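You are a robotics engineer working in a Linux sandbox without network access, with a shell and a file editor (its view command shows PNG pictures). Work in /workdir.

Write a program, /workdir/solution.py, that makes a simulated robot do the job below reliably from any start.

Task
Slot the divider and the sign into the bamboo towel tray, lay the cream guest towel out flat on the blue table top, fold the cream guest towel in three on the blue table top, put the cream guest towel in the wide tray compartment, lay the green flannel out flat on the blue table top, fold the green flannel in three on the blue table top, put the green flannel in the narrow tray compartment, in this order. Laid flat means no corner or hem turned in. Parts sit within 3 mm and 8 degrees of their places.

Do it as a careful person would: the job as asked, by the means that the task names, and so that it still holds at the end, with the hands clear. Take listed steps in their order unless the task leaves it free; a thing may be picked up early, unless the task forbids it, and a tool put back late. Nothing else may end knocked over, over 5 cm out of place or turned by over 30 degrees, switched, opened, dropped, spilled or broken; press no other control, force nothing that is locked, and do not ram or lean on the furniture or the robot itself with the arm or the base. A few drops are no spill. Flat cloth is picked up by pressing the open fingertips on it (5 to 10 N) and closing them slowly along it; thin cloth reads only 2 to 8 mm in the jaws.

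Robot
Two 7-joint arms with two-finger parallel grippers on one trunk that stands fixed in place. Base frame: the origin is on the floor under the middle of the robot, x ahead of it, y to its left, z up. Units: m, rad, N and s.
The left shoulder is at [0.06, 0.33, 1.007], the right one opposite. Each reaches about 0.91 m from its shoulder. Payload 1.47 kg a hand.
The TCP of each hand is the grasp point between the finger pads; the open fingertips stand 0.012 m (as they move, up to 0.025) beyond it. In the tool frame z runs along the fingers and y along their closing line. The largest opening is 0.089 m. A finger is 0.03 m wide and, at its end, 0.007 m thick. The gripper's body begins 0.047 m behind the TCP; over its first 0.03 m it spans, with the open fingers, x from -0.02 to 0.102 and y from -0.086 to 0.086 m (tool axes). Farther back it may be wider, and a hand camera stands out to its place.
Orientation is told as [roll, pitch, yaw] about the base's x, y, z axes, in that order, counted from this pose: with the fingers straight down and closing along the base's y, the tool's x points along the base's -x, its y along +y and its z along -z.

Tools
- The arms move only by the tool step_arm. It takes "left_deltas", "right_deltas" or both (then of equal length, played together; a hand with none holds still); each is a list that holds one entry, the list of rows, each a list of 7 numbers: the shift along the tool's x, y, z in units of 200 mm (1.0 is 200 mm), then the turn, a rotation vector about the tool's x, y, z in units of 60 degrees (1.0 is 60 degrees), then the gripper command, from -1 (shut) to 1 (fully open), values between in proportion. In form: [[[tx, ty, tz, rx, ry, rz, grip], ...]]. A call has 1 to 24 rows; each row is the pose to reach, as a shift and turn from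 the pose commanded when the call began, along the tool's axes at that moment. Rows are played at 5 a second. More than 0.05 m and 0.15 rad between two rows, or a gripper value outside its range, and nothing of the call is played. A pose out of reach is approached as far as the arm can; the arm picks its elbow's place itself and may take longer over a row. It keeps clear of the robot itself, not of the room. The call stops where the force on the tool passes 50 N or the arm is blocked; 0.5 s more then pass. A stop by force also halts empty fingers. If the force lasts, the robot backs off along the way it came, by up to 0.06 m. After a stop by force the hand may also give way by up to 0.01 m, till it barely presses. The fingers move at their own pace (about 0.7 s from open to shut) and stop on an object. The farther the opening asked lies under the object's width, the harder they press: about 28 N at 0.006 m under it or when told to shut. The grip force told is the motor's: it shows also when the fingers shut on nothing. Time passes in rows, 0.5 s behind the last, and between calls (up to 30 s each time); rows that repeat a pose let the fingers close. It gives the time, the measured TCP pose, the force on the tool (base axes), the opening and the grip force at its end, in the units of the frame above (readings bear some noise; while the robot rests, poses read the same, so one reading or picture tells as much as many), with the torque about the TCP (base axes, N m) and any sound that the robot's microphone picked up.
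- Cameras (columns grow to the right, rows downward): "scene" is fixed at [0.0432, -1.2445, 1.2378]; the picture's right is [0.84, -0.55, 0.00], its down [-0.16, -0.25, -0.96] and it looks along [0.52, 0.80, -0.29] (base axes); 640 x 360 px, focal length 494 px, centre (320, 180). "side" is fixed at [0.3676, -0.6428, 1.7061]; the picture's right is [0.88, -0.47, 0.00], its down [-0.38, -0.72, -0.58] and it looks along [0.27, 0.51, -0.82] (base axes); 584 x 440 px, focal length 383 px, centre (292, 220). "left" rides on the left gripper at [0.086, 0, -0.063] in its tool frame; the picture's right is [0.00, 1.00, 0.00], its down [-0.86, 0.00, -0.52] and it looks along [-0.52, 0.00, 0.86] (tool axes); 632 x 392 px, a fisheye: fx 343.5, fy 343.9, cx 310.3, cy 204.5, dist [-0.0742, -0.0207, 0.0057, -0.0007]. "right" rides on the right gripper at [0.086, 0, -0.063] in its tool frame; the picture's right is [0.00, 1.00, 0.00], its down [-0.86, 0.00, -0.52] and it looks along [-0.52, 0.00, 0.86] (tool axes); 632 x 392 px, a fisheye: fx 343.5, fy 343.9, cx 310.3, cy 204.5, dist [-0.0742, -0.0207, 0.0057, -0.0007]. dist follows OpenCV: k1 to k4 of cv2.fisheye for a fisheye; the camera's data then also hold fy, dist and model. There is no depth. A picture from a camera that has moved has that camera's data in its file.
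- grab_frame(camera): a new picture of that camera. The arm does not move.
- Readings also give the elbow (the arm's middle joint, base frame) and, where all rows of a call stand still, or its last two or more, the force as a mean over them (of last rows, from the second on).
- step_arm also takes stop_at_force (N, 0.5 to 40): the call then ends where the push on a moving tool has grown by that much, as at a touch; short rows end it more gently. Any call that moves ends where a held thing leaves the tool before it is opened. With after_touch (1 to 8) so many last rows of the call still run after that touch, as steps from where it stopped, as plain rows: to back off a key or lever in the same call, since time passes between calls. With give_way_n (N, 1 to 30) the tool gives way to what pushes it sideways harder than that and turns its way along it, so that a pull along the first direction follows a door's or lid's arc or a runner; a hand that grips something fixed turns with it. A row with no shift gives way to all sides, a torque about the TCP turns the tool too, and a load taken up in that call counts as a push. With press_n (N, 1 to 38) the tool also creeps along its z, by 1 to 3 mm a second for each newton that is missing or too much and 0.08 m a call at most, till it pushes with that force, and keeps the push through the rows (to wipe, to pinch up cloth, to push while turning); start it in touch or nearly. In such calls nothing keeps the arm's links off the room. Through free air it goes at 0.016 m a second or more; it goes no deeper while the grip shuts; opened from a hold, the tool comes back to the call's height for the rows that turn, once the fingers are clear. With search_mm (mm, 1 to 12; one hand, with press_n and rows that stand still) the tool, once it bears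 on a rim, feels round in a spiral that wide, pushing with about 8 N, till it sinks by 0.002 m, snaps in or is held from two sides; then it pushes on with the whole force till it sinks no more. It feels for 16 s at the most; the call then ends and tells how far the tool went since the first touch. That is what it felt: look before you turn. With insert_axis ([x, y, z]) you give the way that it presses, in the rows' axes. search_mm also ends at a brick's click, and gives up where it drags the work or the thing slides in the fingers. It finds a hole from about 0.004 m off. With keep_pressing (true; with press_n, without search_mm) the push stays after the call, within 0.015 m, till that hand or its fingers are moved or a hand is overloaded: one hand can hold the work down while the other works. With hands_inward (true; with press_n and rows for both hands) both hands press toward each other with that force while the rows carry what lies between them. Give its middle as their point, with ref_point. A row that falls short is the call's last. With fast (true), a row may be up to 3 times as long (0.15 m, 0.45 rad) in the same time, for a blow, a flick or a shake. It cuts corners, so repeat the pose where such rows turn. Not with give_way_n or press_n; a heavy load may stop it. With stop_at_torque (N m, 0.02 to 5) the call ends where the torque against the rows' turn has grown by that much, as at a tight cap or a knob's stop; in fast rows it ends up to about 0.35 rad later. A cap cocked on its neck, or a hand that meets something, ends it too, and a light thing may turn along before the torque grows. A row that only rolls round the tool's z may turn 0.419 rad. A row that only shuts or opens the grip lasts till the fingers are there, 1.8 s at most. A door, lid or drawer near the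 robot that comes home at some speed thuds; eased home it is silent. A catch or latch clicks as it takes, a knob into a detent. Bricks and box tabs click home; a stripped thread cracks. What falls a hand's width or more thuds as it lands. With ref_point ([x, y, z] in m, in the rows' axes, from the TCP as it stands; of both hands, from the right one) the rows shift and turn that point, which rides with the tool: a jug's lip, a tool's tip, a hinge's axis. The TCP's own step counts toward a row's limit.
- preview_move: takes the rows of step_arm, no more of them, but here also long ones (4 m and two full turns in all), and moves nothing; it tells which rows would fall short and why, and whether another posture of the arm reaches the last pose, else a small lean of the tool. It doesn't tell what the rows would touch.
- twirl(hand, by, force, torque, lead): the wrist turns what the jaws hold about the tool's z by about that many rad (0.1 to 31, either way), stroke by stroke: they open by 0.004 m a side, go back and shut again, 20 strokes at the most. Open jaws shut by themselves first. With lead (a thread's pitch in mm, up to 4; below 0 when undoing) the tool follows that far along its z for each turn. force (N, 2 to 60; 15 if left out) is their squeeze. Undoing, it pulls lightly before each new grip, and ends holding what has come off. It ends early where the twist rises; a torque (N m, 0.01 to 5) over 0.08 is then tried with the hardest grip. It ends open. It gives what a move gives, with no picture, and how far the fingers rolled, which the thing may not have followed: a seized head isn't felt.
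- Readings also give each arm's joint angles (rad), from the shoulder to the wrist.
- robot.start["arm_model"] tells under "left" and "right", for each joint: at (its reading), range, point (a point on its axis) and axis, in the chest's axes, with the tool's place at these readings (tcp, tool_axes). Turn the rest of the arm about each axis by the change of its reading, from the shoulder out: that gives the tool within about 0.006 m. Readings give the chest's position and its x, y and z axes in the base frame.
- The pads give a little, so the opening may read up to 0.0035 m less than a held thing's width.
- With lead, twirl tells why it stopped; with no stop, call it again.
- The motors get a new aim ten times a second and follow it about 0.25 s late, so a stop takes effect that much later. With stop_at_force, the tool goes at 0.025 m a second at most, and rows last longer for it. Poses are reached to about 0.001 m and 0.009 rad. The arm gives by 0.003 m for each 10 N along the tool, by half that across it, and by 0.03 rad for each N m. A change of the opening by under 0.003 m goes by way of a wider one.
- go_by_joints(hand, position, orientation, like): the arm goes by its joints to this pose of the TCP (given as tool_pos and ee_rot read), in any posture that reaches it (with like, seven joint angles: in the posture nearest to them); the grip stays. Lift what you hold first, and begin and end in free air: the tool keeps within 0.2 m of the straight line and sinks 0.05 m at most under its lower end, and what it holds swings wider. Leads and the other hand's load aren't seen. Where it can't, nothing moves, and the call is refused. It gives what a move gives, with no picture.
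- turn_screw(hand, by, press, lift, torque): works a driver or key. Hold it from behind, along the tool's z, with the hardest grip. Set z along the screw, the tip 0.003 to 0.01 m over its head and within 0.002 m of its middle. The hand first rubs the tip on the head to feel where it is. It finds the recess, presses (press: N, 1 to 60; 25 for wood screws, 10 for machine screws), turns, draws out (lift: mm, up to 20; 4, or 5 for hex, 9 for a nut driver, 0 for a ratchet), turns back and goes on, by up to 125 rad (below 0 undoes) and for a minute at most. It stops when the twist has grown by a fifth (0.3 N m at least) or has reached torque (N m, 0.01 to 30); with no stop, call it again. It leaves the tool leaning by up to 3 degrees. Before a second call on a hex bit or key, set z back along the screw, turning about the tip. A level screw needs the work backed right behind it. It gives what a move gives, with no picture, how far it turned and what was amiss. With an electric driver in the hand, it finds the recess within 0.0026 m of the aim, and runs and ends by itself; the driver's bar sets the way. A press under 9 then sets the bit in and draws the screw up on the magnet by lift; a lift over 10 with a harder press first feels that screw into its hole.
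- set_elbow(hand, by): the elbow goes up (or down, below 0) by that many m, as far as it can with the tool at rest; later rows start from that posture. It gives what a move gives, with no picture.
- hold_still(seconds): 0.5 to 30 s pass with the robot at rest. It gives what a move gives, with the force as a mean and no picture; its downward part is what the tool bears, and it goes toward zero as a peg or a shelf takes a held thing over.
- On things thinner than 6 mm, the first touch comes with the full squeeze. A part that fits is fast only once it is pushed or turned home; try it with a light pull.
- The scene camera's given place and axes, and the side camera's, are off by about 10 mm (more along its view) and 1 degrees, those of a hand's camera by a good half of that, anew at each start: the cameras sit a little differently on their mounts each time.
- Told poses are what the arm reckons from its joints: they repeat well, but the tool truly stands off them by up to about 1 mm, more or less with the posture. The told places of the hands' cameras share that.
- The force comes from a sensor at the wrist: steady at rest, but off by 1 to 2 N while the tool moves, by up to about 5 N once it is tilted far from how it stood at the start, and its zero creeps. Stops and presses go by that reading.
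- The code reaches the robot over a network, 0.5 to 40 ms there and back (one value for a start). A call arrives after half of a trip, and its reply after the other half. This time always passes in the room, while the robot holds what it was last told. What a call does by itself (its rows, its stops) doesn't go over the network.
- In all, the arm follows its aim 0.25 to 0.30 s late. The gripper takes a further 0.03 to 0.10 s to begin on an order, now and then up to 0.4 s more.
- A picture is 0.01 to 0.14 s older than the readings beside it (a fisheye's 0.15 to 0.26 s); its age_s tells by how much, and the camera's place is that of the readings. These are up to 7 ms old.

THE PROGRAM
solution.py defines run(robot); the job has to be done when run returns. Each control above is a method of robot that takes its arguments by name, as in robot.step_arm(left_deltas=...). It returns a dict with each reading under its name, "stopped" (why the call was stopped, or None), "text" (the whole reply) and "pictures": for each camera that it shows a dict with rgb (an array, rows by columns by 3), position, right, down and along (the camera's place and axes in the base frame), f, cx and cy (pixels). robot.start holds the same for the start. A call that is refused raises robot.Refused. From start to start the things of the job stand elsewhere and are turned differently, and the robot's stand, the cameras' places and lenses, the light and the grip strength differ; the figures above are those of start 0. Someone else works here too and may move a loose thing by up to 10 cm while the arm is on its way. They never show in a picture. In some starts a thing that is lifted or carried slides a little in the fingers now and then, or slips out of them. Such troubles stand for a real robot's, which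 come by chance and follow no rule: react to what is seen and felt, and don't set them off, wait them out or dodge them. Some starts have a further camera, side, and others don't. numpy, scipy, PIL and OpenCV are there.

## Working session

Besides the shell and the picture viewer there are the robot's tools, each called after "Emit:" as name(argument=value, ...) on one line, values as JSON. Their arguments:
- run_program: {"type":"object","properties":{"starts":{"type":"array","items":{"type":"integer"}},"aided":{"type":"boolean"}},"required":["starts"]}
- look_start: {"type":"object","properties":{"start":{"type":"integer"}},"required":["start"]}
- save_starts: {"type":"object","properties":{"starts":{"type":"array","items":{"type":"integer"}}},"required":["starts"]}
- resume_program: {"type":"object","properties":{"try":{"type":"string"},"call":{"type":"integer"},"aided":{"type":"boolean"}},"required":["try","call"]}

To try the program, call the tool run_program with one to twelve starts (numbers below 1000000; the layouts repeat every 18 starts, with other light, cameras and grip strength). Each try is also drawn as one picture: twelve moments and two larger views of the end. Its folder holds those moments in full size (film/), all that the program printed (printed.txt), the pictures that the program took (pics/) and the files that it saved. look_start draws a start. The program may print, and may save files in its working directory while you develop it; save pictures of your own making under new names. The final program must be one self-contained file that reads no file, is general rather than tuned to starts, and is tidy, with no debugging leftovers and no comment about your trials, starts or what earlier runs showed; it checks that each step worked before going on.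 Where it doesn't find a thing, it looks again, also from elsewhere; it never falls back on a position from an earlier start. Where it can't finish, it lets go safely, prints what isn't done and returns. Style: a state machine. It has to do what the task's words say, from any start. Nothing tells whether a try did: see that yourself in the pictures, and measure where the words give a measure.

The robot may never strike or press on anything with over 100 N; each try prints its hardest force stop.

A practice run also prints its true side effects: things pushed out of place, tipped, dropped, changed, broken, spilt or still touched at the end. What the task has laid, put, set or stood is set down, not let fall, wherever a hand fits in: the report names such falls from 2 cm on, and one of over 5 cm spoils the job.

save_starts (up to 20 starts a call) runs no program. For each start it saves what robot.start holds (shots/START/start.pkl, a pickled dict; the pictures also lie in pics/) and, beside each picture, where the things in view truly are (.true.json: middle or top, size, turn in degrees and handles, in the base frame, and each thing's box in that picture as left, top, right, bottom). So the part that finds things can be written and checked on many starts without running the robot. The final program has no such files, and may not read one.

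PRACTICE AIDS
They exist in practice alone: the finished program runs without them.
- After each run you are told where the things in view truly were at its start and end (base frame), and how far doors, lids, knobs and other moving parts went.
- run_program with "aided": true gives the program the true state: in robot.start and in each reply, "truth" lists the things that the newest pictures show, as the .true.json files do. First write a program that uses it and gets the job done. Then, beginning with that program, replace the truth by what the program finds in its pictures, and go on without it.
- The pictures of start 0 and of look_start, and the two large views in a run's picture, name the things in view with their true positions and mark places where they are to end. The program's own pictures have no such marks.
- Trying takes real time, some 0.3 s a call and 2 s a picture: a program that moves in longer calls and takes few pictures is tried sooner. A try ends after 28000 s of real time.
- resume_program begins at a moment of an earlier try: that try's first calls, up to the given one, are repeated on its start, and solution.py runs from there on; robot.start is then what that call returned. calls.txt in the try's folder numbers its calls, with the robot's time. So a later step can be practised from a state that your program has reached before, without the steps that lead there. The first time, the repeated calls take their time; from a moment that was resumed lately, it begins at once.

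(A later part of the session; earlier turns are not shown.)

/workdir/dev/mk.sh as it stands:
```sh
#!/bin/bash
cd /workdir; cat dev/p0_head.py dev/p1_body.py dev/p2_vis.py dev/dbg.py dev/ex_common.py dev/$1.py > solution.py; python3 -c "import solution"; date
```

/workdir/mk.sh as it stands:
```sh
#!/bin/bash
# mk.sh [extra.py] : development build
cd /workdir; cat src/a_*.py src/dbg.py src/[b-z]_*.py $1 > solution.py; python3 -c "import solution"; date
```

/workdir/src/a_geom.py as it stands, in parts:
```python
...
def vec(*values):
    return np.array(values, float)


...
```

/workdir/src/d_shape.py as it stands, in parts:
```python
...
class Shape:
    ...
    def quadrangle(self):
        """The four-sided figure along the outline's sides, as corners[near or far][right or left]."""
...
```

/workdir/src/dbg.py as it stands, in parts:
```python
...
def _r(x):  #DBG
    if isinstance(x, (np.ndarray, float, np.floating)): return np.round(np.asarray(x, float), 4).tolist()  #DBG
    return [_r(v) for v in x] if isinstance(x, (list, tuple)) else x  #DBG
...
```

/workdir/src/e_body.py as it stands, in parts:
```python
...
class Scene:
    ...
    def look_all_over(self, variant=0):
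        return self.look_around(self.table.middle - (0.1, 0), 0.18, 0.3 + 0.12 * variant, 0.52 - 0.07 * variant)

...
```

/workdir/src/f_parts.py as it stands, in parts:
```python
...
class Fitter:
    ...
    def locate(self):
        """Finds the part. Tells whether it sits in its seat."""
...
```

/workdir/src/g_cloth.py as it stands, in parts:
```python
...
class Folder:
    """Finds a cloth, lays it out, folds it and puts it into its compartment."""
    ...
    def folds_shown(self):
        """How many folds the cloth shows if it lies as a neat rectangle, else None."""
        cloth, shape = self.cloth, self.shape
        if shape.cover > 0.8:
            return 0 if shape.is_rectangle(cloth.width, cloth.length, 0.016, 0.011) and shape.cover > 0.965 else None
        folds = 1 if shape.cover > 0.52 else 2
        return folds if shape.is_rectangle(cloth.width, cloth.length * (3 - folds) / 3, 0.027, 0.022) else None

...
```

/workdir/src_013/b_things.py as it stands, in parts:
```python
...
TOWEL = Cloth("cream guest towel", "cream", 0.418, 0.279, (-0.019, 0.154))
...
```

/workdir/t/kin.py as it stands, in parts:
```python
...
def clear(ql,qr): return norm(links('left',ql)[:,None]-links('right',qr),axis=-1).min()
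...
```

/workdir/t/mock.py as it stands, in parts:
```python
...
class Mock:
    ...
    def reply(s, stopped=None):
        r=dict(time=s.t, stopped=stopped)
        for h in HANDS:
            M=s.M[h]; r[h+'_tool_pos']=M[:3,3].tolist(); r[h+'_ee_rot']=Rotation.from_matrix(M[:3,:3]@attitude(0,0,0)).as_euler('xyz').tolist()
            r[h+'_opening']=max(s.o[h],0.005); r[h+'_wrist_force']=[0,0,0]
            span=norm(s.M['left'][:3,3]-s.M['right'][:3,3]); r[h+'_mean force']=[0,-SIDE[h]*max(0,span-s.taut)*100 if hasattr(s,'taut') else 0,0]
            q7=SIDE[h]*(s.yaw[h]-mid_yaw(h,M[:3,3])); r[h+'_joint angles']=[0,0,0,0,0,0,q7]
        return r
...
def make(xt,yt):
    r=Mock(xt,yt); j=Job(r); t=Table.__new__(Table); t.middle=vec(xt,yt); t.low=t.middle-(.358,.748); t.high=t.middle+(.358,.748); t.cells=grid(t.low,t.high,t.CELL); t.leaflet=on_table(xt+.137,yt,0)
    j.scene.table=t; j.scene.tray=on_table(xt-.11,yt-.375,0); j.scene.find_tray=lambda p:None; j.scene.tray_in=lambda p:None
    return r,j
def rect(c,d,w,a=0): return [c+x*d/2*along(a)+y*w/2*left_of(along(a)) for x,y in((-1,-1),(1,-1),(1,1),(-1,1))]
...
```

```bash
cd /workdir && cat src/g_cloth.py src/d_shape.py
```

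```text
# ---------------------------------------------------------------- the cloths

PINCH_Z = TABLE_Z + 0.029      # the TCP's height when the fingers press on one layer


@dataclass
class Pinch:
    """The open hand's pose, the side whose finger stays still, and the way that the hem runs to the other hand."""
    pose: Pose
    inward: np.ndarray
    hem: np.ndarray = None

    def closing(self, pose, share):
        return pose.but(opening=self.pose.opening * (1 - share), shift=(*(self.inward * share * self.pose.opening / 2), 0))


class Pair:
    """Both hands' pinches of a cloth, and how they turn to hold it square before the robot."""

    def __init__(self, *pinches):
        self.pinches = dict(zip(HANDS, pinches))
        self.shut = {hand: pinch.closing(pinch.pose, 1) for hand, pinch in self.pinches.items()}
        left, right = (self.shut[hand].p[:2] for hand in HANDS)
        self.middle, self.span = at_height((left + right) / 2, TABLE_Z + 0.12), norm(left - right) - 0.01
        self.slew = wrap(PI / 2 - heading(left - right))
        self.twist = {hand: self.slew + wrap(heading(SIDE[hand] * (right - left)) - heading(pinch.hem))
                      for hand, pinch in self.pinches.items()}

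    def poses(self, middle, span, turned=1.0):
        half = span / 2 * vec(*along(PI / 2 - (1 - turned) * self.slew), 0)
        return {hand: wrist_free(hand, Pose(middle + SIDE[hand] * half, pose.yaw + turned * self.twist[hand], opening=0))
                for hand, pose in self.shut.items()}

    def rising(self, top):
        return [self.poses(self.middle + s * (top - self.middle), self.span, s) for s in np.linspace(0, 1, 6)]

    def ease(self, top, last):
        """From 0 to 1: how well the hands can lift the cloth to the top and lay it down to the last place."""
        opened_up = {hand: pinch.pose for hand, pinch in self.pinches.items()}
        if any(clearance(poses) < 0.02 for poses in (opened_up, self.shut, *self.rising(top))):
            return 0
        laid = self.poses(last, self.span)
        return math.exp(-sum(2 * norm(pinch.pose.lean) + 2 * abs(pinch.pose.yaw + self.twist[hand] - laid[hand].yaw)
                             + abs(pinch.hem @ pinch.inward) for hand, pinch in self.pinches.items()))


class Folder:
    """Finds a cloth, lays it out, folds it and puts it into its compartment."""

    def __init__(self, scene, cloth, pictures):
        self.scene, self.body, self.cloth = scene, scene.body, cloth
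        self.shape = find_cloth(cloth, scene.table, pictures)
        self.spot = self.shape and self.shape.centre
        self.diagonal = math.hypot(cloth.length, cloth.width)
        self.luck = np.random.default_rng(0)

    def locate(self):
        scene = self.scene
        for variant in (0, 1, 0, 1):
            close = self.spot is not None
            pictures = scene.look_around(self.spot, height=0.42) if close else scene.look_all_over(variant)
            self.shape = find_cloth(self.cloth, scene.table, pictures)
            was, self.spot = self.spot, self.shape and self.shape.centre
            if self.shape and close and norm(self.spot - was) < 0.15:
                show(self)  #DBG
                return pictures
        raise Setback(f"the {self.cloth.name} is not in sight")

    def plan_pinch(self, hand, xy, yaw, opening, inward=(0, 0), travel=0.0):
        """A pinch, or None. It leans as its reach needs, also after a travel inward, but so that both fingertips touch."""
        upright = Pose((*xy, PINCH_Z), yaw, opening=opening)
        away = unit(xy - SHOULDER[hand][:2])
        pad = along(yaw) * np.sign(along(yaw) @ away)
        for lean in np.arange(0, 0.56, 0.05):
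            pose = upright.but(lean=min(lean, 0.1) * away + max(0, lean - 0.1) * pad)
            ends = pose, pose.but(shift=(*(vec(*inward) * (travel + opening / 2)), 0.02))
            if all(overreach(hand, end) <= 0 and not self.scene.near_leaflet(end) for end in ends):
                return Pinch(pose, vec(*inward)) if xy[0] > self.scene.table.low[0] + 0.012 else None
        return None

    def tip_pinches(self, hand, tip, toward):
        """The ways to pinch a tip, first those over the side that runs toward a point."""
        sides = sorted(tip.sides, key=lambda side: -side @ (toward - tip.point))
        for side, other in (sides, sides[::-1]):
            inward = left_of(side) * np.sign(left_of(side) @ other)
            slant = np.clip((side @ other) / (inward @ other), -0.5, 1.2)
            xy = tip.point + 0.019 * inward + 0.02 * (1 + slant) * side
            middle = mid_yaw(hand, xy)
            for turn in sorted((wrap(heading(way * side) - middle) for way in (1, -1)), key=abs):
                free = abs(turn) < 2.6 and not self.scene.over_tray(xy, 0.03)
                if free and (pinch := self.plan_pinch(hand, xy, middle + turn, 0.038, inward)):
                    yield Pinch(pinch.pose, inward, sides[0])

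    def middle_pinch(self):
        """A wide pinch well inside the cloth, clear of the tray's walls and the divider, and its hand."""
        outline = self.shape.outline[::5].astype(np.float32)
        points = grid(outline.min(0), outline.max(0), 0.01).reshape(-1, 2)
        depth = np.array([cv2.pointPolygonTest(outline, tuple(p), True) for p in points])
        room = np.minimum(depth, self.scene.to_wood(points) - 0.04)
        points, room = points[room > 0.005], room[room > 0.005]
        for xy in points[np.argsort(self.luck.normal(-room, 0.003))]:
            hand = min(HANDS, key=lambda h: norm(xy - SHOULDER[h][:2]))
            if pinch := self.plan_pinch(hand, xy, heading(xy - SHOULDER[hand][:2]) + SIDE[hand] * PI, 0.055):
                return hand, pinch
        raise Setback(f"the {self.cloth.name} is out of reach")

    def approach(self, pinches, height):
        waiting = {OTHER[hand]: aside(OTHER[hand], pinch.pose.p[1]) for hand, pinch in pinches.items()}
        self.body.hurry({**waiting, **{hand: pinch.pose.but(z=TABLE_Z + 0.16) for hand, pinch in pinches.items()}},
                        {**waiting, **{hand: pinch.pose.back(height) for hand, pinch in pinches.items()}})

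    def pinch(self, pinches, height, force=7):
        """Feels down to the cloth from a height, presses the fingertips on it and closes them."""
        body = self.body
        show(self, {h: p.pose for h, p in pinches.items()})  #DBG
        self.approach(pinches, height)
        body.play({hand: [body.aim[hand]] * int(height / 0.0032) for hand in pinches}, press_n=force)
        shares = np.r_[0, 0, np.linspace(0, 1, 7), 1]
        body.play({hand: [pinch.closing(body.aim[hand], s) for s in shares] for hand, pinch in pinches.items()}, press_n=force)
        st(body, "pinch", pinches); log("joints", *[body.last[h + "_joint angles"] for h in HANDS])  #DBG
        if not all(body.holds(hand) for hand in pinches):
            raise Setback(f"a pinch missed the {self.cloth.name}")

    def release(self, hands, opening, away):
        body = self.body
        body.grip(hands, opening)
        body.move(*({hand: body.aim[hand].but(shift=(*away, z)) for hand in hands} for z in (0.035, 0.1)))

    def move_aside(self):
        """Slides the heap to the table's end, to make room."""
        body, table = self.body, self.scene.table
        hand, pinch = self.middle_pinch()
        self.pinch({hand: pinch}, 0.06)
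        start = body.aim[hand]
        shift = vec(table.low[0] + 0.17 - self.spot[0], table.high[1] - 0.025 - self.shape.outline[:, 1].max())
        self.spot = self.spot + shift
        body.go(hand, *(start.but(shift=(*(s * shift), z)) for s, z in ((0, 0.04), (1, 0.04), (1, 0.01))))
        self.release([hand], 0.07, (0, 0))

    def drag_out(self):
        """Lifts the cloth by one point until it hangs free, and draws it out along the table."""
        body, scene, shape = self.body, self.scene, self.shape
        choices = [(tip.merit * norm(tip.point - shape.centre) ** 3 * self.luck.lognormal(0.3 * SIDE[hand] - 2 * norm(pinch.pose.lean), 0.3),
                    hand, pinch) for tip in shape.tips for hand in HANDS for pinch in self.tip_pinches(hand, tip, shape.centre)]
        hand, pinch = max(choices, key=lambda choice: choice[0])[1:] if choices else self.middle_pinch()
        self.pinch({hand: pinch}, 0.04 if choices else 0.07)
        start, hang = body.aim[hand], self.diagonal - 0.025
        x, last = scene.table.low[0] + 0.21, scene.centred(hang) - hang / 2 + 0.04
        first = min(last + hang + 0.1, scene.room()[1], SHOULDER[hand][1] + 0.62)
        way = [start.but(z=TABLE_Z + 0.2), start.but(z=TABLE_Z + hang + 0.06, shift=(x - start.p[0], 0, 0))]
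        way += [Pose((x, first + s * (last - first), PINCH_Z + 0.01 + hang * (1 - drop)), start.yaw, opening=0)
                for s, drop in ((0, 0), (0.35, 0.17), (0.65, 0.5), (1, 1))]
        self.spot = vec(x, last + hang / 2)
        waiting = aside(OTHER[hand], min(last, start.p[1]) if hand == "left" else max(first, start.p[1]))
        body.move(*({hand: wrist_free(hand, pose), OTHER[hand]: waiting} for pose in way))
        st(body, "dragged", [hand])  #DBG
        self.release([hand], 0.035, (0, -0.01))

    def promise(self, a, b):
        """How likely it is that two tips are the ends of a hem, best of a long one."""
        cloth, distance = self.cloth, norm(a.point - b.point)
        if distance > cloth.length + 0.025:
            fit = 0.05
        elif distance > cloth.length - 0.06 and self.shape.straight_between(a, b):
            fit = 3
        else:
            fit = min(1, distance / cloth.width)
        return a.merit * b.merit * fit * (8 if a.on_diagonal != b.on_diagonal else 1)

    def spreading_places(self, span):
        """Where the middle between the hands is to be: for drawing the cloth taut, and at last on the table."""
        cloth, near = self.cloth, self.scene.table.low[0]
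        return (vec(near + 0.24, self.scene.centred(cloth.length + 0.02), PINCH_Z + min(cloth.length, self.diagonal - 0.5 * span) + 0.03),
                vec(max(near + 0.075, 0.31), self.scene.centred(span + 0.05), PINCH_Z + 0.009))

    def best_pair(self):
        """The most promising way to take the cloth by two tips: its score and the Pair, if there is one."""
        ranked = [(self.promise(a, b) * self.luck.lognormal(0, 0.3), a, b) for a, b in itertools.permutations(self.shape.tips, 2)
                  if norm(a.point - b.point) > 0.17 and unit(a.point - b.point)[1] > -0.15]
        best = (0, None)
        for promise, a, b in sorted(ranked, key=lambda choice: -choice[0]):
            if promise > best[0]:
                for pinches in itertools.product(self.tip_pinches("left", a, b.point), self.tip_pinches("right", b, a.point)):
                    pair = Pair(*pinches)
                    best = max(best, (promise * pair.ease(*self.spreading_places(pair.span)), pair), key=lambda choice: choice[0])
        log("pair", best[0])  #DBG
        return best

    def spread(self, pair):
        """Lifts the cloth by two tips, draws it taut between them, and lays it down toward the robot."""
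        body, cloth = self.body, self.cloth
        self.pinch(pair.pinches, 0.025)
        top = self.spreading_places(pair.span)[0]
        self.spot = top[:2] - (0.04, 0)
        body.move(*pair.rising(top), hold=4)
        span = self.draw_taut(pair, top)
        hang = cloth.width if span > 0.75 * cloth.length else cloth.length
        last = self.spreading_places(span)[1]
        first = vec(self.scene.leaflet_front(last[1] + vec(-span, span) / 2) - 0.045, last[1], PINCH_Z + hang - 0.01)
        body.move(pair.poses(first + (0, 0, 0.01), span), pair.poses(first, span), step=0.03, hold=3)
        # Where the table is not deep enough, the spare length goes into a pleat rather than into a turned hem.
        roomy = first[0] - last[0] > hang + 0.01
        way = ((0.35, 0.17), (0.6, 0.44), (0.85, 0.78), (1, 1)) if roomy else ((0.33, 0.17), (0.42, 0.35), (0.42, 0.85), (1, 1))
        body.move(*(pair.poses(first + (last - first) * (s, 0, drop), span) for s, drop in way), step=0.038)
        st(body, "laid")  #DBG
        self.release(HANDS, 0.03, (-0.02, 0))

    def draw_taut(self, pair, middle):
        """Parts the hands in small steps until the cloth pulls. Gives the span at which it is just straight."""
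        def pull():
            return -sum(SIDE[hand] * self.body.last[hand + "_mean force"][1] for hand in HANDS) / 2

        slack, span = pull(), pair.span
        F = []  #DBG
        while span < self.diagonal - 0.05:
            span += 0.018
            self.body.move(pair.poses(middle, span), hold=2)
            F.append(round(pull() - slack, 2))  #DBG
            if not all(self.body.holds(hand) for hand in HANDS):
                raise Setback(f"the {self.cloth.name} slipped from a hand")
            if pull() - slack > 0.6:
                break
        log("taut", pair.span, span, F)  #DBG
        return span - min(0.014, 0.004 + 0.004 * (pull() - slack))

    def folds_shown(self):
        """How many folds the cloth shows if it lies as a neat rectangle, else None."""
        cloth, shape = self.cloth, self.shape
        if shape.cover > 0.8:
            return 0 if shape.is_rectangle(cloth.width, cloth.length, 0.016, 0.011) and shape.cover > 0.965 else None
        folds = 1 if shape.cover > 0.52 else 2
        return folds if shape.is_rectangle(cloth.width, cloth.length * (3 - folds) / 3, 0.027, 0.022) else None

    def fold(self, side, folds_before):
        """Lays a third of the cloth over, by the two corners on its left (side 1) or right (-1)."""
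        body, cloth = self.body, self.cloth
        own = "left" if side > 0 else "right"
        near, far = self.shape.quadrangle()[:, (side + 1) // 2]
        hem = unit(far - near)
        inward = -side * left_of(hem)
        travel = cloth.length * 2 / 3 - 0.085 + 0.01 * folds_before
        pinches = {hand: self.plan_pinch(hand, corner + 0.02 * inward, nearest(heading(hem), SIDE[hand] * PI), 0.036, inward, travel)
                   for hand, corner in ((own, far - 0.022 * hem), (OTHER[own], near + 0.022 * hem))}
        if not all(pinches.values()):
            return self.slide(-side)
        self.pinch(pinches, 0.008)
        rise = 0.014 + 0.007 * folds_before
        body.play({hand: [pose.but(shift=(*(inward * travel * (1 - math.cos(a)) / 2), 0.39 * travel * math.sin(a) + rise * a / PI))
                          for a in np.linspace(0, PI, 15)[1:]] for hand, pose in body.aim.items()})
        st(body, "over")  #DBG
        self.release(HANDS, 0.03, 0.02 * inward)

    def slide(self, side):
        """Draws the cloth to its left (side 1) or right (-1) under the fingertips, so that both hands reach its other end."""
        body, corners = self.body, self.shape.quadrangle()
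        edge = corners[:, (side + 1) // 2].mean(0)
        distance = min(0.2, side * (self.scene.room()[(side + 1) // 2] - edge[1]))
        hand = "left" if side > 0 else "right"
        touch = self.plan_pinch(hand, edge - (0, side * 0.03), SIDE[hand] * PI / 2, 0.07)
        if touch is None or distance < 0.02:
            raise Setback(f"the {self.cloth.name} lies out of reach")
        self.approach({hand: touch}, 0.015)
        way = np.r_[np.zeros(7), np.linspace(0, side * distance, 14)]
        body.play({hand: [body.aim[hand].but(shift=(0, y, 0)) for y in way]}, press_n=5)
        self.spot = self.spot + (0, side * distance)
        body.go(hand, body.aim[hand].but(shift=(0, 0, 0.1)))

    def near_end(self):
        """Where the folded cloth is taken, and the way from there to its far end."""
        near, far = self.shape.quadrangle().mean(1)
        return near + 0.03 * unit(far - near), unit(far - near)

    def arc(self, low, ahead):
        """The poses through which the folded cloth's near end rises over its far end."""
        radius = self.cloth.width - 0.055
        return [low.but(shift=radius * vec(*(ahead * (1 - math.cos(a))), math.sin(a))) for a in np.linspace(0, 0.46 * PI, 13)]

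    def stow(self):
        """Lifts the folded cloth by its near end, stands its far end in the compartment and lays it down."""
        body, scene, cloth = self.body, self.scene, self.cloth
        hand = scene.hand_at_tray()
        xy, ahead = self.near_end()
        pinch = self.plan_pinch(hand, xy, heading(ahead) + SIDE[hand] * PI / 2, 0.06, ahead)
        if pinch is None:
            return self.slide(SIDE[hand])
        self.pinch({hand: pinch}, 0.06 if scene.over_tray(xy, 0.03) else 0.025, force=9)
        self.spot = None
        up = self.arc(body.aim[hand], ahead)
        body.go(hand, *up[1:], up[-1].but(shift=(0, 0, 0.08)))
        slant = 0
        for attempts_left in (3, 2, 1, 0):
            place = scene.tray @ frame((0.072 - cloth.width / 2, np.mean(cloth.bay), 0), (0, 0, slant))
            end = Pose((*place[:2, 3], PINCH_Z + TRAY_FLOOR + 0.013), heading(place[:2, 0]) + SIDE[hand] * PI / 2, opening=0)
            down = self.arc(end, 0.9 * place[:2, 0])[::-1]
            above = down[0].but(shift=(-0.03, 0, 0.07))
            body.go(hand, above, step=0.025, hold=4)
            tray = scene.tray_in(scene.look(hand))
            peek(self, hand, "above")  #DBG
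            if attempts_left and tray is not None and norm((tray - scene.tray)[:2, 3]) > 0.01:
                scene.tray = on_table(*tray[:2, 3], heading(tray[:2, 0]))
                continue
            body.go(hand, down[0].but(shift=(-0.02, 0, 0.015)), *down[:8], step=0.028)
            miss = self.off_middle(scene.look(hand))
            log("miss", miss); peek(self, hand, "half")  #DBG
            if abs(miss) < 0.007 or not attempts_left:
                break
            slant = np.clip(slant - miss / (0.7 * cloth.width), -0.25, 0.25)
            body.go(hand, *down[6::-1], above)
        body.go(hand, *down[8:])
        st(body, "laid in", [hand])  #DBG
        self.spot = moved(scene.tray, (0, np.mean(cloth.bay), 0))[:2]
        body.go(hand, *(end.but(opening=0.06 * s, shift=-0.025 * s * place[:3, 0]) for s in (0.25, 0.5, 0.75, 1)))
        body.go(hand, body.aim[hand].but(shift=(0, 0, 0.1)))

    def off_middle(self, picture):
        """How far the far end of the half-laid cloth lies to the left of its compartment's middle."""
        cells = grid((0.06, -0.12), (0.11, 0.121), 0.002)
        points = moved(self.scene.tray, at_height(cells + (0, np.mean(self.cloth.bay)), 0.025))
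        share = shown([picture], self.cloth.colour, points)[0]
        return (share * cells[..., 1]).sum() / (share.sum() + 1)

    def is_in_place(self, pictures):
        cloth, tray = self.cloth, self.scene.tray
        inside = grid((-TRAY_HALF_INSIDE, cloth.bay[0]), (TRAY_HALF_INSIDE, cloth.bay[1]), 0.004)
        covered = (shown(pictures, cloth.colour, moved(tray, at_height(inside, 0.02)))[0] > 0.4).sum() * 0.004 ** 2
        around = grid((-0.3, -0.3), (0.3, 0.3), 0.004)
        beyond = (abs(around - (0, np.mean(cloth.bay))) > (TRAY_HALF_INSIDE + 0.005, np.ptp(cloth.bay) / 2 + 0.005)).any(-1)
        spilt = opened(shown(pictures, cloth.colour, moved(tray, at_height(around, TRAY_RIM)))[0] > 0.7, 1)[beyond].sum() * 0.004 ** 2
        log("stowed", covered / (cloth.length * cloth.width / 3), spilt)  #DBG
        return covered > 0.8 * cloth.length * cloth.width / 3 and spilt < 0.0004


@dataclass(eq=False)
class Tip:
    """A point of a cloth's outline, the directions of its two sides, and how likely it is one of the cloth's corners."""
    index: int
    point: np.ndarray
    sides: np.ndarray
    merit: float
    on_diagonal: bool = False


class Shape:
    """A cloth as it lies, seen from above."""
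    CELL = 0.001

    def __init__(self, cloth, pictures, patch, z):
        self.cloth, self.pictures = cloth, pictures
        cells = grid(patch.min(0) - 0.03, patch.max(0) + 0.03, self.CELL)
        contour = contours(opened(closed(shown(pictures, cloth.colour, at_height(cells, z))[0] > 0.6, 2), 2))[0]
        line = ndimage.gaussian_filter1d(cells[contour[:, 1], contour[:, 0]], 1.5, axis=0, mode="wrap")
        run = np.r_[0, np.cumsum(norm(np.diff(line, axis=0), axis=1))]
        self.outline = np.stack([np.interp(np.arange(0, run[-1], self.CELL), run, v) for v in line.T], -1)
        moments = cv2.moments(self.outline.astype(np.float32))
        self.area, self.centre = moments["m00"], vec(moments["m10"], moments["m01"]) / moments["m00"]
        self.cover = self.area / (cloth.length * cloth.width)
        ahead, behind = (np.roll(self.outline, k, 0) - self.outline for k in (-16, 16))
        angle = np.arctan2((left_of(ahead) * behind).sum(1), (ahead * behind).sum(1)) % (2 * PI)
        sharp = (angle == ndimage.minimum_filter1d(angle, 33, mode="wrap")) & (angle < 2.5)
        self.tips = [self.tip(i) for i in np.flatnonzero(sharp)]
        self.mark_diagonal()

    def stretch(self, first, last):
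        return self.outline[np.arange(first, last, np.sign(last - first)) % len(self.outline)]

    def thickness(self, first, last):
        """The height of the cloth's edge along a stretch, from how it shifts between the pictures."""
        points = self.stretch(first, last)
        out = -left_of(unit(points[-1] - points[0])) * np.sign(last - first)
        across = at_height(points[::3, None] + out * np.arange(-0.012, 0.02, 0.001)[:, None], TABLE_Z)
        slants, shifts = [], []
        for picture in self.pictures:
            pixels, eye = picture.project(across), picture.place[:3, 3]
            if sample(picture.clear, pixels).min() > 0.99:
                slants.append((points.mean(0) - eye[:2]) @ out / (eye[2] - TABLE_Z))
                shifts.append(0.001 * np.median(sample(picture.mask(self.cloth.colour), pixels).sum(1)))
        if len(slants) < 2:
            return 0.006
        slants = slants - np.mean(slants)
        return (slants @ shifts + 0.03 * 0.006) / (slants @ slants + 0.03)

    def tip(self, i):
        point = self.outline[i]
        stretches = [self.stretch(i + 6 * k, i + 32 * k) for k in (1, -1)]
        sides = unit([s[-8:].mean(0) - s[:8].mean(0) for s in stretches])
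        normals = left_of(sides)
        apex = np.linalg.lstsq(normals, [n @ s.mean(0) for n, s in zip(normals, stretches)], rcond=None)[0]
        angle, blunt = math.acos(sides[0] @ sides[1]), norm(apex - point)
        thick = max(self.thickness(i + 6 * k, i + 32 * k) for k in (1, -1))
        merit = math.exp(-((angle - PI / 2) / 0.6) ** 2 - min(blunt, 0.012) / 0.008 - max(0, thick - 0.004) / 0.004)
        tip = Tip(i, apex if blunt < 0.006 else point, sides, merit)
        tip.info = (angle, blunt, thick)  #DBG
        return tip

    def mark_diagonal(self):
        """Two tips that lie farther apart than a hem is long are opposite corners."""
        ends = max(itertools.combinations(self.tips, 2), key=lambda tips: norm(tips[0].point - tips[1].point), default=None)
        if ends and norm(ends[0].point - ends[1].point) > self.cloth.length + 0.02:
            for tip in ends:
                tip.merit, tip.on_diagonal = tip.merit + 0.03, True

    def straight_between(self, a, b):
        """Whether the outline runs straight from one tip to the other."""
        first, last = sorted((a.index, b.index))
        normal = left_of(unit(b.point - a.point))
        return any(abs((way - a.point) @ normal).max() < 0.025
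                   for way in (self.stretch(first, last), self.stretch(last, first + len(self.outline))))

    def quadrangle(self):
        """The four-sided figure along the outline's sides, as corners[near or far][right or left]."""
        yaw = wrap(math.radians(cv2.minAreaRect(self.outline.astype(np.float32))[2]), PI / 2)
        axes = np.array([along(yaw), left_of(along(yaw))])
        local = self.outline @ axes.T
        share = (local - local.min(0)) / np.ptp(local, axis=0)
        tangent = unit(np.roll(local, -6, 0) - np.roll(local, 6, 0))

        def side(axis, end):
            on = (abs(share[:, 1 - axis] - 0.5) < 0.4) & ((share[:, axis] > 0.5) == end) & (abs(tangent[:, axis]) < 0.5)
            if on.sum() < 5:
                return np.eye(2)[axis], local[:, axis].mean()
            slope, offset = np.polyfit(local[on, 1 - axis], local[on, axis], 1)
            return np.roll((1, -slope), axis), offset

        return np.array([[np.linalg.solve(*zip(side(0, i), side(1, j))) for j in (0, 1)] for i in (0, 1)]) @ axes

    def is_rectangle(self, deep, wide, slack, bite):
        """Whether it is about so deep and wide, lies square to the robot, and lacks no more than a bite at any corner."""
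        corners = self.quadrangle()
        depths, widths = corners[1] - corners[0], corners[:, 1] - corners[:, 0]
        missing = norm(self.outline[:, None, None] - corners, axis=-1).min(0)
        log("rect", norm(depths, axis=1), norm(widths, axis=1), heading(depths.sum(0)), missing.ravel(), self.cover)  #DBG
        return (abs(norm(depths, axis=1) - deep).max() < slack and abs(norm(widths, axis=1) - wide).max() < slack
                and abs(heading(depths.sum(0))) < 0.3 and missing.max() < bite)


def find_cloth(cloth, table, pictures, z=TABLE_Z + 0.003):
    patches = table.patches(opened(shown(pictures, cloth.colour, at_height(table.cells, z))[0] > 0.6, 1))
    return Shape(cloth, pictures, patches[0], z) if patches and cv2.contourArea(patches[0]) > 0.004 else None
```

```bash
cd /workdir && cat src/h_job.py; cat x/lim.py; cat cl.sh sh_log.sh; cat t/ed.py
```

```text
# ---------------------------------------------------------------- the job

class State(enum.Enum):
    SURVEY = enum.auto()
    INSPECT_PART = enum.auto()
    STAND_UP = enum.auto()
    BRING = enum.auto()
    SLOT_IN = enum.auto()
    MAKE_ROOM = enum.auto()
    INSPECT_CLOTH = enum.auto()
    DRAG_OUT = enum.auto()
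    SPREAD = enum.auto()
    FOLD = enum.auto()
    STOW = enum.auto()
    CHECK_ALL = enum.auto()
    RECOVER = enum.auto()
    DONE = enum.auto()


class Job:
    """Each state is a method that gives the next. Every action is followed by an inspection of what it did."""
    TRIES = {State.SURVEY: 3, State.INSPECT_PART: 14, State.MAKE_ROOM: 6, State.INSPECT_CLOTH: 45, State.RECOVER: 25}

    def __init__(self, robot):
        self.robot, self.body = robot, Body(robot)
        self.scene = Scene(self.body)
        self.todo = [DIVIDER, SIGN, TOWEL, FLANNEL]
        self.handlers = {}
        self.tries = Counter()
        self.folds = None       # None until the cloth has been seen lying flat
        self.spreads = None     # counted from the last drag
        self.fold_side = self.pair = None

    @property
    def handler(self):
        return self.handlers[self.todo[0]]

    def run(self):
        state = State.SURVEY
        state = getattr(self, "first", state)  #DBG
        while state is not State.DONE:
            step = (state, *self.todo[:1])
            self.tries[step] += 1
            if self.tries[step] > self.TRIES.get(state, math.inf):
                break
            log("STATE", state.name, self.todo and self.todo[0].name, "t=%.1f" % self.body.last["time"]); keep(self)  #DBG
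            if self.body.last["time"] > LIMIT or state.name == UNTIL: break  #DBG
            try:
                state = getattr(self, state.name.lower())()
            except (Setback, self.robot.Refused) as trouble:
                log("SETBACK", str(trouble))  #DBG
                print(f"{state.name}: {trouble}")
                state = State.RECOVER
        self.finish()

    def inspection(self):
        if not self.handlers:
            return State.SURVEY
        if not self.todo:
            return State.CHECK_ALL
        if self.todo == [TOWEL, FLANNEL] and not self.scene.waiting:
            return State.MAKE_ROOM
        return State.INSPECT_PART if isinstance(self.todo[0], Part) else State.INSPECT_CLOTH

    def survey(self):
        self.body.take_posture()
        pictures = self.scene.survey()
        self.handlers = {thing: (Fitter if isinstance(thing, Part) else Folder)(self.scene, thing, pictures) for thing in self.todo}
        return self.inspection()

    def inspect_part(self):
        fitter = self.handler
        if fitter.locate():
            self.scene.fitted.append(self.todo.pop(0))
            return self.inspection()
        if not fitter.is_upright():
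            return State.STAND_UP
        return State.SLOT_IN if fitter.picking_hand() == self.scene.hand_at_tray() else State.BRING

    def stand_up(self):
        self.handler.stand_up()
        return State.INSPECT_PART

    def bring(self):
        self.handler.bring()
        return State.INSPECT_PART

    def slot_in(self):
        self.handler.slot_in()
        return State.INSPECT_PART

    def make_room(self):
        waiting = self.handlers[FLANNEL]
        waiting.locate()
        ys = self.scene.table.high[1] - waiting.shape.outline[:, 1]
        if ys.max() > 0.28 and ys.min() > 0.08 and self.tries[State.MAKE_ROOM, TOWEL] < 4:
            waiting.move_aside()
        else:
            self.scene.waiting = waiting.shape
        return self.inspection()

    def inspect_cloth(self):
        folder = self.handler
        pictures = folder.locate()
        if self.folds == 2 and self.scene.over_tray(folder.spot, 0):
            self.scene.find_tray(pictures)
            if folder.is_in_place(pictures):
                self.todo.pop(0)
                self.folds = self.spreads = self.scene.waiting = None
                return self.inspection()
            if self.scene.to_wood(folder.near_end()[0]) < 0.036:
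                self.folds = None
        folds = folder.folds_shown()
        if folds == 0:
            self.fold_side = -1 if folder.spot[1] >= 0 else 1
        self.folds = folds if folds == 0 or (self.folds is not None and folds in (self.folds, self.folds + 1)) else None
        if self.folds is not None:
            return State.STOW if self.folds == 2 else State.FOLD
        score, self.pair = folder.best_pair()
        heap = self.spreads is None and folder.shape.cover < 0.4 and score < 0.15
        stuck = (self.spreads or 0) >= 3 and folder.shape.cover < 0.62
        return State.DRAG_OUT if self.pair is None or heap or stuck else State.SPREAD

    def drag_out(self):
        self.spreads = 0
        self.handler.drag_out()
        return State.INSPECT_CLOTH

    def spread(self):
        self.spreads = (self.spreads or 0) + 1
        self.handler.spread(self.pair)
        return State.INSPECT_CLOTH

    def fold(self):
        self.handler.fold(self.fold_side * (-1) ** self.folds, self.folds)
        return State.INSPECT_CLOTH

    def stow(self):
        self.handler.stow()
        return State.INSPECT_CLOTH

    def check_all(self):
        pictures = self.scene.look_around(self.scene.tray[:2, 3])
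        self.scene.find_tray(pictures)
        self.todo = [thing for thing, handler in self.handlers.items() if not handler.is_in_place(pictures)]
        return State.INSPECT_CLOTH if self.todo and isinstance(self.todo[0], Cloth) else State.DONE

    def recover(self):
        if self.inspection() is State.INSPECT_PART:
            self.handler.put_back()
        self.body.let_go()
        return self.inspection()

    def finish(self):
        try:
            self.body.let_go()
        except (Setback, self.robot.Refused) as trouble:
            print("While letting go:", trouble)
        if self.todo:
            print("Not done:", ", ".join(f"the {thing.name} is not in its place in the tray" for thing in self.todo))


def run(robot):
    Job(robot).run()

LIMIT = 620
#!/bin/bash
# cl.sh run pattern start : cloth part of the log
r=$1; p=$2; shift 2
for s in "$@"; do echo == $s; sed -n '/MAKE_ROOM/,$p' /workdir/runs/${r}_start$s/log.txt | grep -v 'STATE INSPECT' | grep -E "$p" | cut -c9- | sed -e "s/stopped in row[^[]*by as m[uc]*/STOP/; s/out of reach, approached as far as the arm can/OOR/; s/cream guest //; s/green //; s/, /,/g; s/\b0\././g" | cut -c1-${W:-200}; done
#!/bin/bash
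# sh_log.sh run pattern starts...
r=$1; p=$2; shift 2
for s in "$@"; do echo == $s; grep -E "$p" /workdir/runs/${r}_start$s/log.txt | cut -c9- | sed -e "s/stopped in row[^[]*by as m[uc]*/STOP/; s/'name.*'centre'//; s/'size.*'yaw'//; s/'foot_top.*//; s/out of reach, approached as far as the arm can/OOR/" | cut -c1-${W:-200}; done
def sub(f,*pairs):
    f='/workdir/src/'+f; s=open(f).read()
    for a,b in zip(pairs[::2],pairs[1::2]):
        assert s.count(a)==1,(f,s.count(a),a)
        s=s.replace(a,b)
    open(f,'w').write(s)
```

```bash
cd /workdir && sed -i 's/\[0,0,0,0,0,0,q7\]/[-1.6,.9,2,2,-.7,1.5,q7]/; s/^S.log=lambda \*a: print.*/S.log=lambda *a:None/' t/mock.py && time python3 t/mock.py 2>&1 | tail -120
```

```text
===== 0.72 -0.2
-- drag_out 18.9 s
-- spread 27.4 s
[0.557 0.   ] 0
-- fold 10.6 s
1
-- fold 10.6 s
2
-- stow 22.2 s
-- move_aside 11.8 s
-- drag_out 16.3 s
-- spread 19.5 s
[0.557 0.   ] 0
-- fold 10.4 s
1
-- fold 10.4 s
2
-- stow 23.4 s
===== 0.77 -0.05
-- drag_out 17.5 s
-- spread 27.8 s
[0.607 0.   ] 0
-- fold 10.6 s
1
-- fold 10.6 s
2
-- stow 20.5 s
-- move_aside 11.8 s
-- drag_out 16.9 s
-- spread 19.7 s
[0.607 0.   ] 0
-- fold 10.4 s
1
-- fold 10.4 s
2
-- stow 22.2 s
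===== 0.67 0.15
-- drag_out 17.3 s
-- spread 25.4 s
[0.507 0.191] 0
-- fold 10.6 s
1
-- fold 7.9 s
2
-- stow 20.3 s
-- move_aside 12.2 s
-- drag_out 17.5 s
-- spread 25.4 s
[0.507  0.1155] 0
-- fold 10.4 s
1
-- fold 10.4 s
2
-- stow 21.1 s
===== 0.57 -0.35
-- drag_out 17.5 s
-- spread 25.2 s
[0.407 0.   ] None
-- fold 10.6 s
None
-- fold 10.4 s
2
-- stow 23.4 s
-- move_aside 11.4 s
-- drag_out 14.6 s
-- spread 25.0 s
[0.407 0.   ] 0
-- fold 10.4 s
1
-- fold 10.4 s
2
-- stow 24.6 s
===== 0.62 0
-- drag_out 17.5 s
-- spread 25.4 s
[0.457 0.041] 0
-- fold 10.6 s
1
-- fold 10.6 s
2
-- stow 20.3 s
-- move_aside 12.0 s
-- drag_out 17.1 s
-- spread 25.4 s
[0.457 0.   ] 0
-- fold 10.4 s
1
-- fold 10.4 s
2
-- stow 21.3 s
real	0m56.181s
user	0m36.065s
sys	0m2.072s
```

```bash
cd /workdir && cat > /tmp/m2.py <<'E'
import sys; sys.path.insert(0,'/workdir/t')
from mock import *
S.log=lambda *a: print(*[S._r(x) for x in a])
xt,yt=.57,-.35
r,j=make(xt,yt); m=vec(xt,yt)
ce=vec(xt-.358+.055+.14,0)
r.polys=dict(cream=rect(ce,TOWEL.width,TOWEL.length))
f=Folder(j.scene,TOWEL,j.scene.look_all_over())
p=f.locate(); print(f.folds_shown(), f.shape.quadrangle())
cv2.imwrite('/workdir/pics/m.png',np.vstack([np.hstack([ (q.rgb*(0.5+0.5*q.clear[...,None])).astype(np.uint8)[...,::-1] for q in p[i:i+2]]) for i in (0,2)]))
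E
python3 /tmp/m2.py; sed -n 1,140p src/c_vision.py
```

```text
posture [-1.6, 0.9, 2, 2, -0.7, 1.5, 1.1503] [-1.6, 0.9, 2, 2, -0.7, 1.5, -0.006]
posture [-1.6, 0.9, 2, 2, -0.7, 1.5, 0.9014] [-1.6, 0.9, 2, 2, -0.7, 1.5, 0.9041]
OBS 1 1.0096 [0.407, 0.0001] None
rect [0.2804, 0.2805] [0.4201, 0.4197] 0.0003 [0.0016, 0.0018, 0.0016, 0.0015] 1.0096
0 [[[ 0.26678475 -0.21002897]
  [ 0.26669392  0.21002523]]

 [[ 0.54716485 -0.20978234]
  [ 0.54718691  0.20994953]]]
# ---------------------------------------------------------------- seeing

# Tests on warmth (red over blue), greenness and brightness: logarithms, counted from those of the table top.
COLOURS = {
    "table": lambda w, g, l: (abs(w + 0.1 * np.minimum(l, -0.1)) < 0.08) & (abs(g) < 0.05) & (l > -1.1),
    "bamboo": lambda w, g, l: (w > 0.6) & (g > 0.03),
    "dark": lambda w, g, l: (((w > 0.3) & (g < 0.05 * w - 0.025) & (l < w - 0.45)) | (g < 0.217 * w - 0.035 * l - 0.168) & (w > 0.7)
                             | ((w < -0.02) & (g < 0.05) & (l < -0.45))),
    "cream": lambda w, g, l: (w + 0.25 * np.maximum(l, 0) > 0.19) & (w < 0.58) & (abs(g - 0.03) < 0.06) & (l > -0.8),
    "green": lambda w, g, l: (g > 0.11) & (w < 0.42),
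}


def tones(rgb):
    red, green, blue = np.moveaxis(np.log(cv2.GaussianBlur(rgb.astype(np.float32), (0, 0), 0.9) + 4), -1, 0)
    return np.stack([red - blue, green - (red + blue) / 2, (red + green + blue) / 3])


def disc(radius):
    return cv2.getStructuringElement(cv2.MORPH_ELLIPSE, (2 * radius + 1,) * 2)


def opened(mask, radius):
    return cv2.morphologyEx(mask.astype(np.uint8), cv2.MORPH_OPEN, disc(radius))


def closed(mask, radius):
    return cv2.morphologyEx(mask.astype(np.uint8), cv2.MORPH_CLOSE, disc(radius))


def contours(mask):
    """The outlines of a mask's patches as (column, row), the largest first."""
    found = cv2.findContours(mask.astype(np.uint8), cv2.RETR_EXTERNAL, cv2.CHAIN_APPROX_NONE)[0]
    return [c[:, 0] for c in sorted(found, key=cv2.contourArea, reverse=True)]


def sample(image, pixels):
    pixels = pixels.astype(np.float32)
    return cv2.remap(image.astype(np.float32), pixels[..., 0], pixels[..., 1], cv2.INTER_LINEAR)


class Camera:
    """What is learnt of a hand's camera: its shift and turn on its mount, and how it shows the table top."""

    def __init__(self):
        self.mount = np.eye(4)
        self.blue = None


class Picture:
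    def __init__(self, data, camera):
        self.rgb, self.camera = np.asarray(data["rgb"]), camera
        self.told = frame(data["position"])
        self.told[:3, :3] = Rotation.from_matrix(np.transpose([data["right"], data["down"], data["along"]])).as_matrix()
        self.focal, self.centre = vec(data["f"], data.get("fy", data["f"])), vec(data["cx"], data["cy"])
        self.angles = np.linspace(0, 1.5, 1501)
        fisheye = data.get("model") == "fisheye"
        self.radii = self.angles * np.polyval([*data["dist"][::-1], 1], self.angles ** 2) if fisheye else np.tan(self.angles)
        self.clear = np.zeros(self.rgb.shape[:2], np.uint8)
        cv2.circle(self.clear, self.centre.astype(int), int(0.96 * data["f"]), 1, -1)
        tone = tones(self.rgb)
        if camera.blue is None:
            lit = tone[:, self.rgb.max(-1) > 60]
            camera.blue = np.median(lit[:, lit[0] < np.percentile(lit[0], 10) + 0.06], axis=1)
        self.tone = tone - camera.blue[:, None, None]
        table = COLOURS["table"](*self.tone)
        if table.mean() > 0.05:
            self.tone[2] -= np.median(self.tone[2][table])

    @property
    def place(self):
        return self.told @ self.camera.mount

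    def project(self, points):
        q = moved(inv(self.place), points)
        aside = np.hypot(q[..., 0], q[..., 1]) + 1e-12
        radius = np.interp(np.arctan2(aside, q[..., 2]), self.angles, self.radii)
        return q[..., :2] * (radius / aside)[..., None] * self.focal + self.centre

    def sights(self, pixels):
        """The directions that pixels look in, in the camera's axes."""
        q = (pixels - self.centre) / self.focal
        angle = np.interp(norm(q, axis=-1, keepdims=True), self.radii, self.angles)
        return np.concatenate([unit(q) * np.sin(angle), np.cos(angle)], -1)

    def hide(self, points):
        cv2.fillConvexPoly(self.clear, cv2.convexHull(self.project(points).astype(np.int32)), 0)

    def hide_fingers(self, tool, opening):
        tip = np.interp(opening, (0.04, 0.07, MAX_OPENING), (0.028, 0.023, 0.016))
        for side in (1, -1):
            self.hide(moved(tool, [(x, side * (opening / 2 + y), z) for z, thick in ((tip, 0.01), (tip - 0.055, 0.026))
                                   for x in (-0.018, 0.018) for y in (-0.002, thick)]))

    def keep_to(self, table):
        """Leaves out the leaflet and all that lies beyond the table's edges."""
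        corners = np.array([table.low, (table.low[0], table.high[1]), table.high, (table.high[0], table.low[1])])
        edge = np.linspace(corners, np.roll(corners, -1, 0), 30, axis=1).reshape(-1, 2)
        self.clear &= cv2.fillPoly(0 * self.clear, [self.project(at_height(edge, TABLE_Z)).astype(np.int32)], 1)
        self.hide(moved(table.leaflet, LEAFLET))

    def mask(self, colour):
        return COLOURS[colour](*self.tone) & (self.clear > 0)

    def edge_rays(self, colour, against):
        """Rays (origin, direction) through the points where patches of one colour end against the others."""
        beyond = sum(self.mask(other) for other in against)
        steps = np.arange(-4, 4.1, 0.5)
        pixels = [np.zeros((0, 2))]
        for contour in contours(opened(closed(self.mask(colour), 3), 1)):
            if len(contour) < 30:
                continue
            line = ndimage.gaussian_filter1d(contour.astype(float), 1.5, axis=0, mode="wrap")
            out = left_of(unit(np.roll(line, -2, 0) - np.roll(line, 2, 0)))
            across = line[:, None] + out[:, None] * steps[:, None]
            colours = sample(self.rgb, across)
            change, shade = np.gradient(colours, axis=1), unit(colours[:, -1:])
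            slope = norm(change - 0.75 * shade * (change * shade).sum(-1, keepdims=True), axis=2)
            slope *= abs(steps - steps[(slope * np.exp(-steps ** 2 / 8)).argmax(1), None]) < 1.6
            weight = np.maximum(slope - 0.6 * slope.max(1, keepdims=True), 1e-9)
            shift = weight @ steps / weight.sum(1)
            good = (sample(beyond, across)[:, -1] > 0.5) & (sample(self.clear, across).min(1) > 0.99)
            pixels.append((line + out * shift[:, None])[good])
        sights = self.sights(np.concatenate(pixels)) @ self.place[:3, :3].T
        return np.stack([np.broadcast_to(self.place[:3, 3], sights.shape), sights], 1)


def calibrate(pictures):
    """Finds how the cameras sit on their mounts, so that the rays to features shared by pictures meet."""
    features = []
    for picture in pictures:
        grey = cv2.cvtColor(picture.rgb, cv2.COLOR_RGB2GRAY)
        keys, codes = cv2.SIFT_create(1500, contrastThreshold=0.02).detectAndCompute(grey, cv2.erode(picture.clear, disc(16)))
        features.append((picture.sights(np.array([k.pt for k in keys]) - 0.25), unit(np.sqrt(codes))))
    pairs, sights = [], []
    for i, j in itertools.combinations(range(len(pictures)), 2):
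        unlike = 1 - features[i][1] @ features[j][1].T
        rows = np.arange(len(unlike))
        best, second = np.argpartition(unlike, 1, axis=1)[:, :2].T
        sure = (unlike[rows, best] < 0.56 * unlike[rows, second]) & (unlike.argmin(0)[best] == rows)
```

View /workdir/pics/m.png

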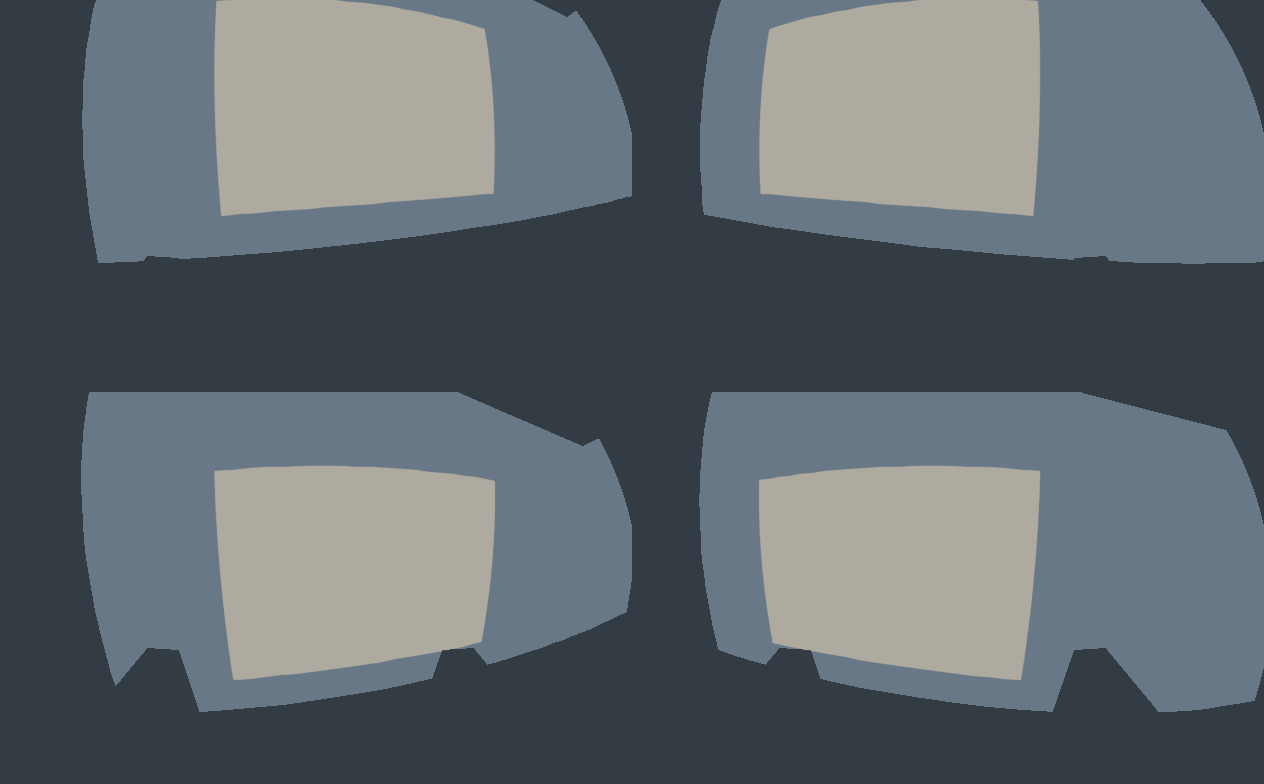

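```bash
cd /workdir && echo "LIMIT = 700" > x/lim.py && ./mk.sh x/lim.py
```

```text
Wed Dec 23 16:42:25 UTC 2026
```

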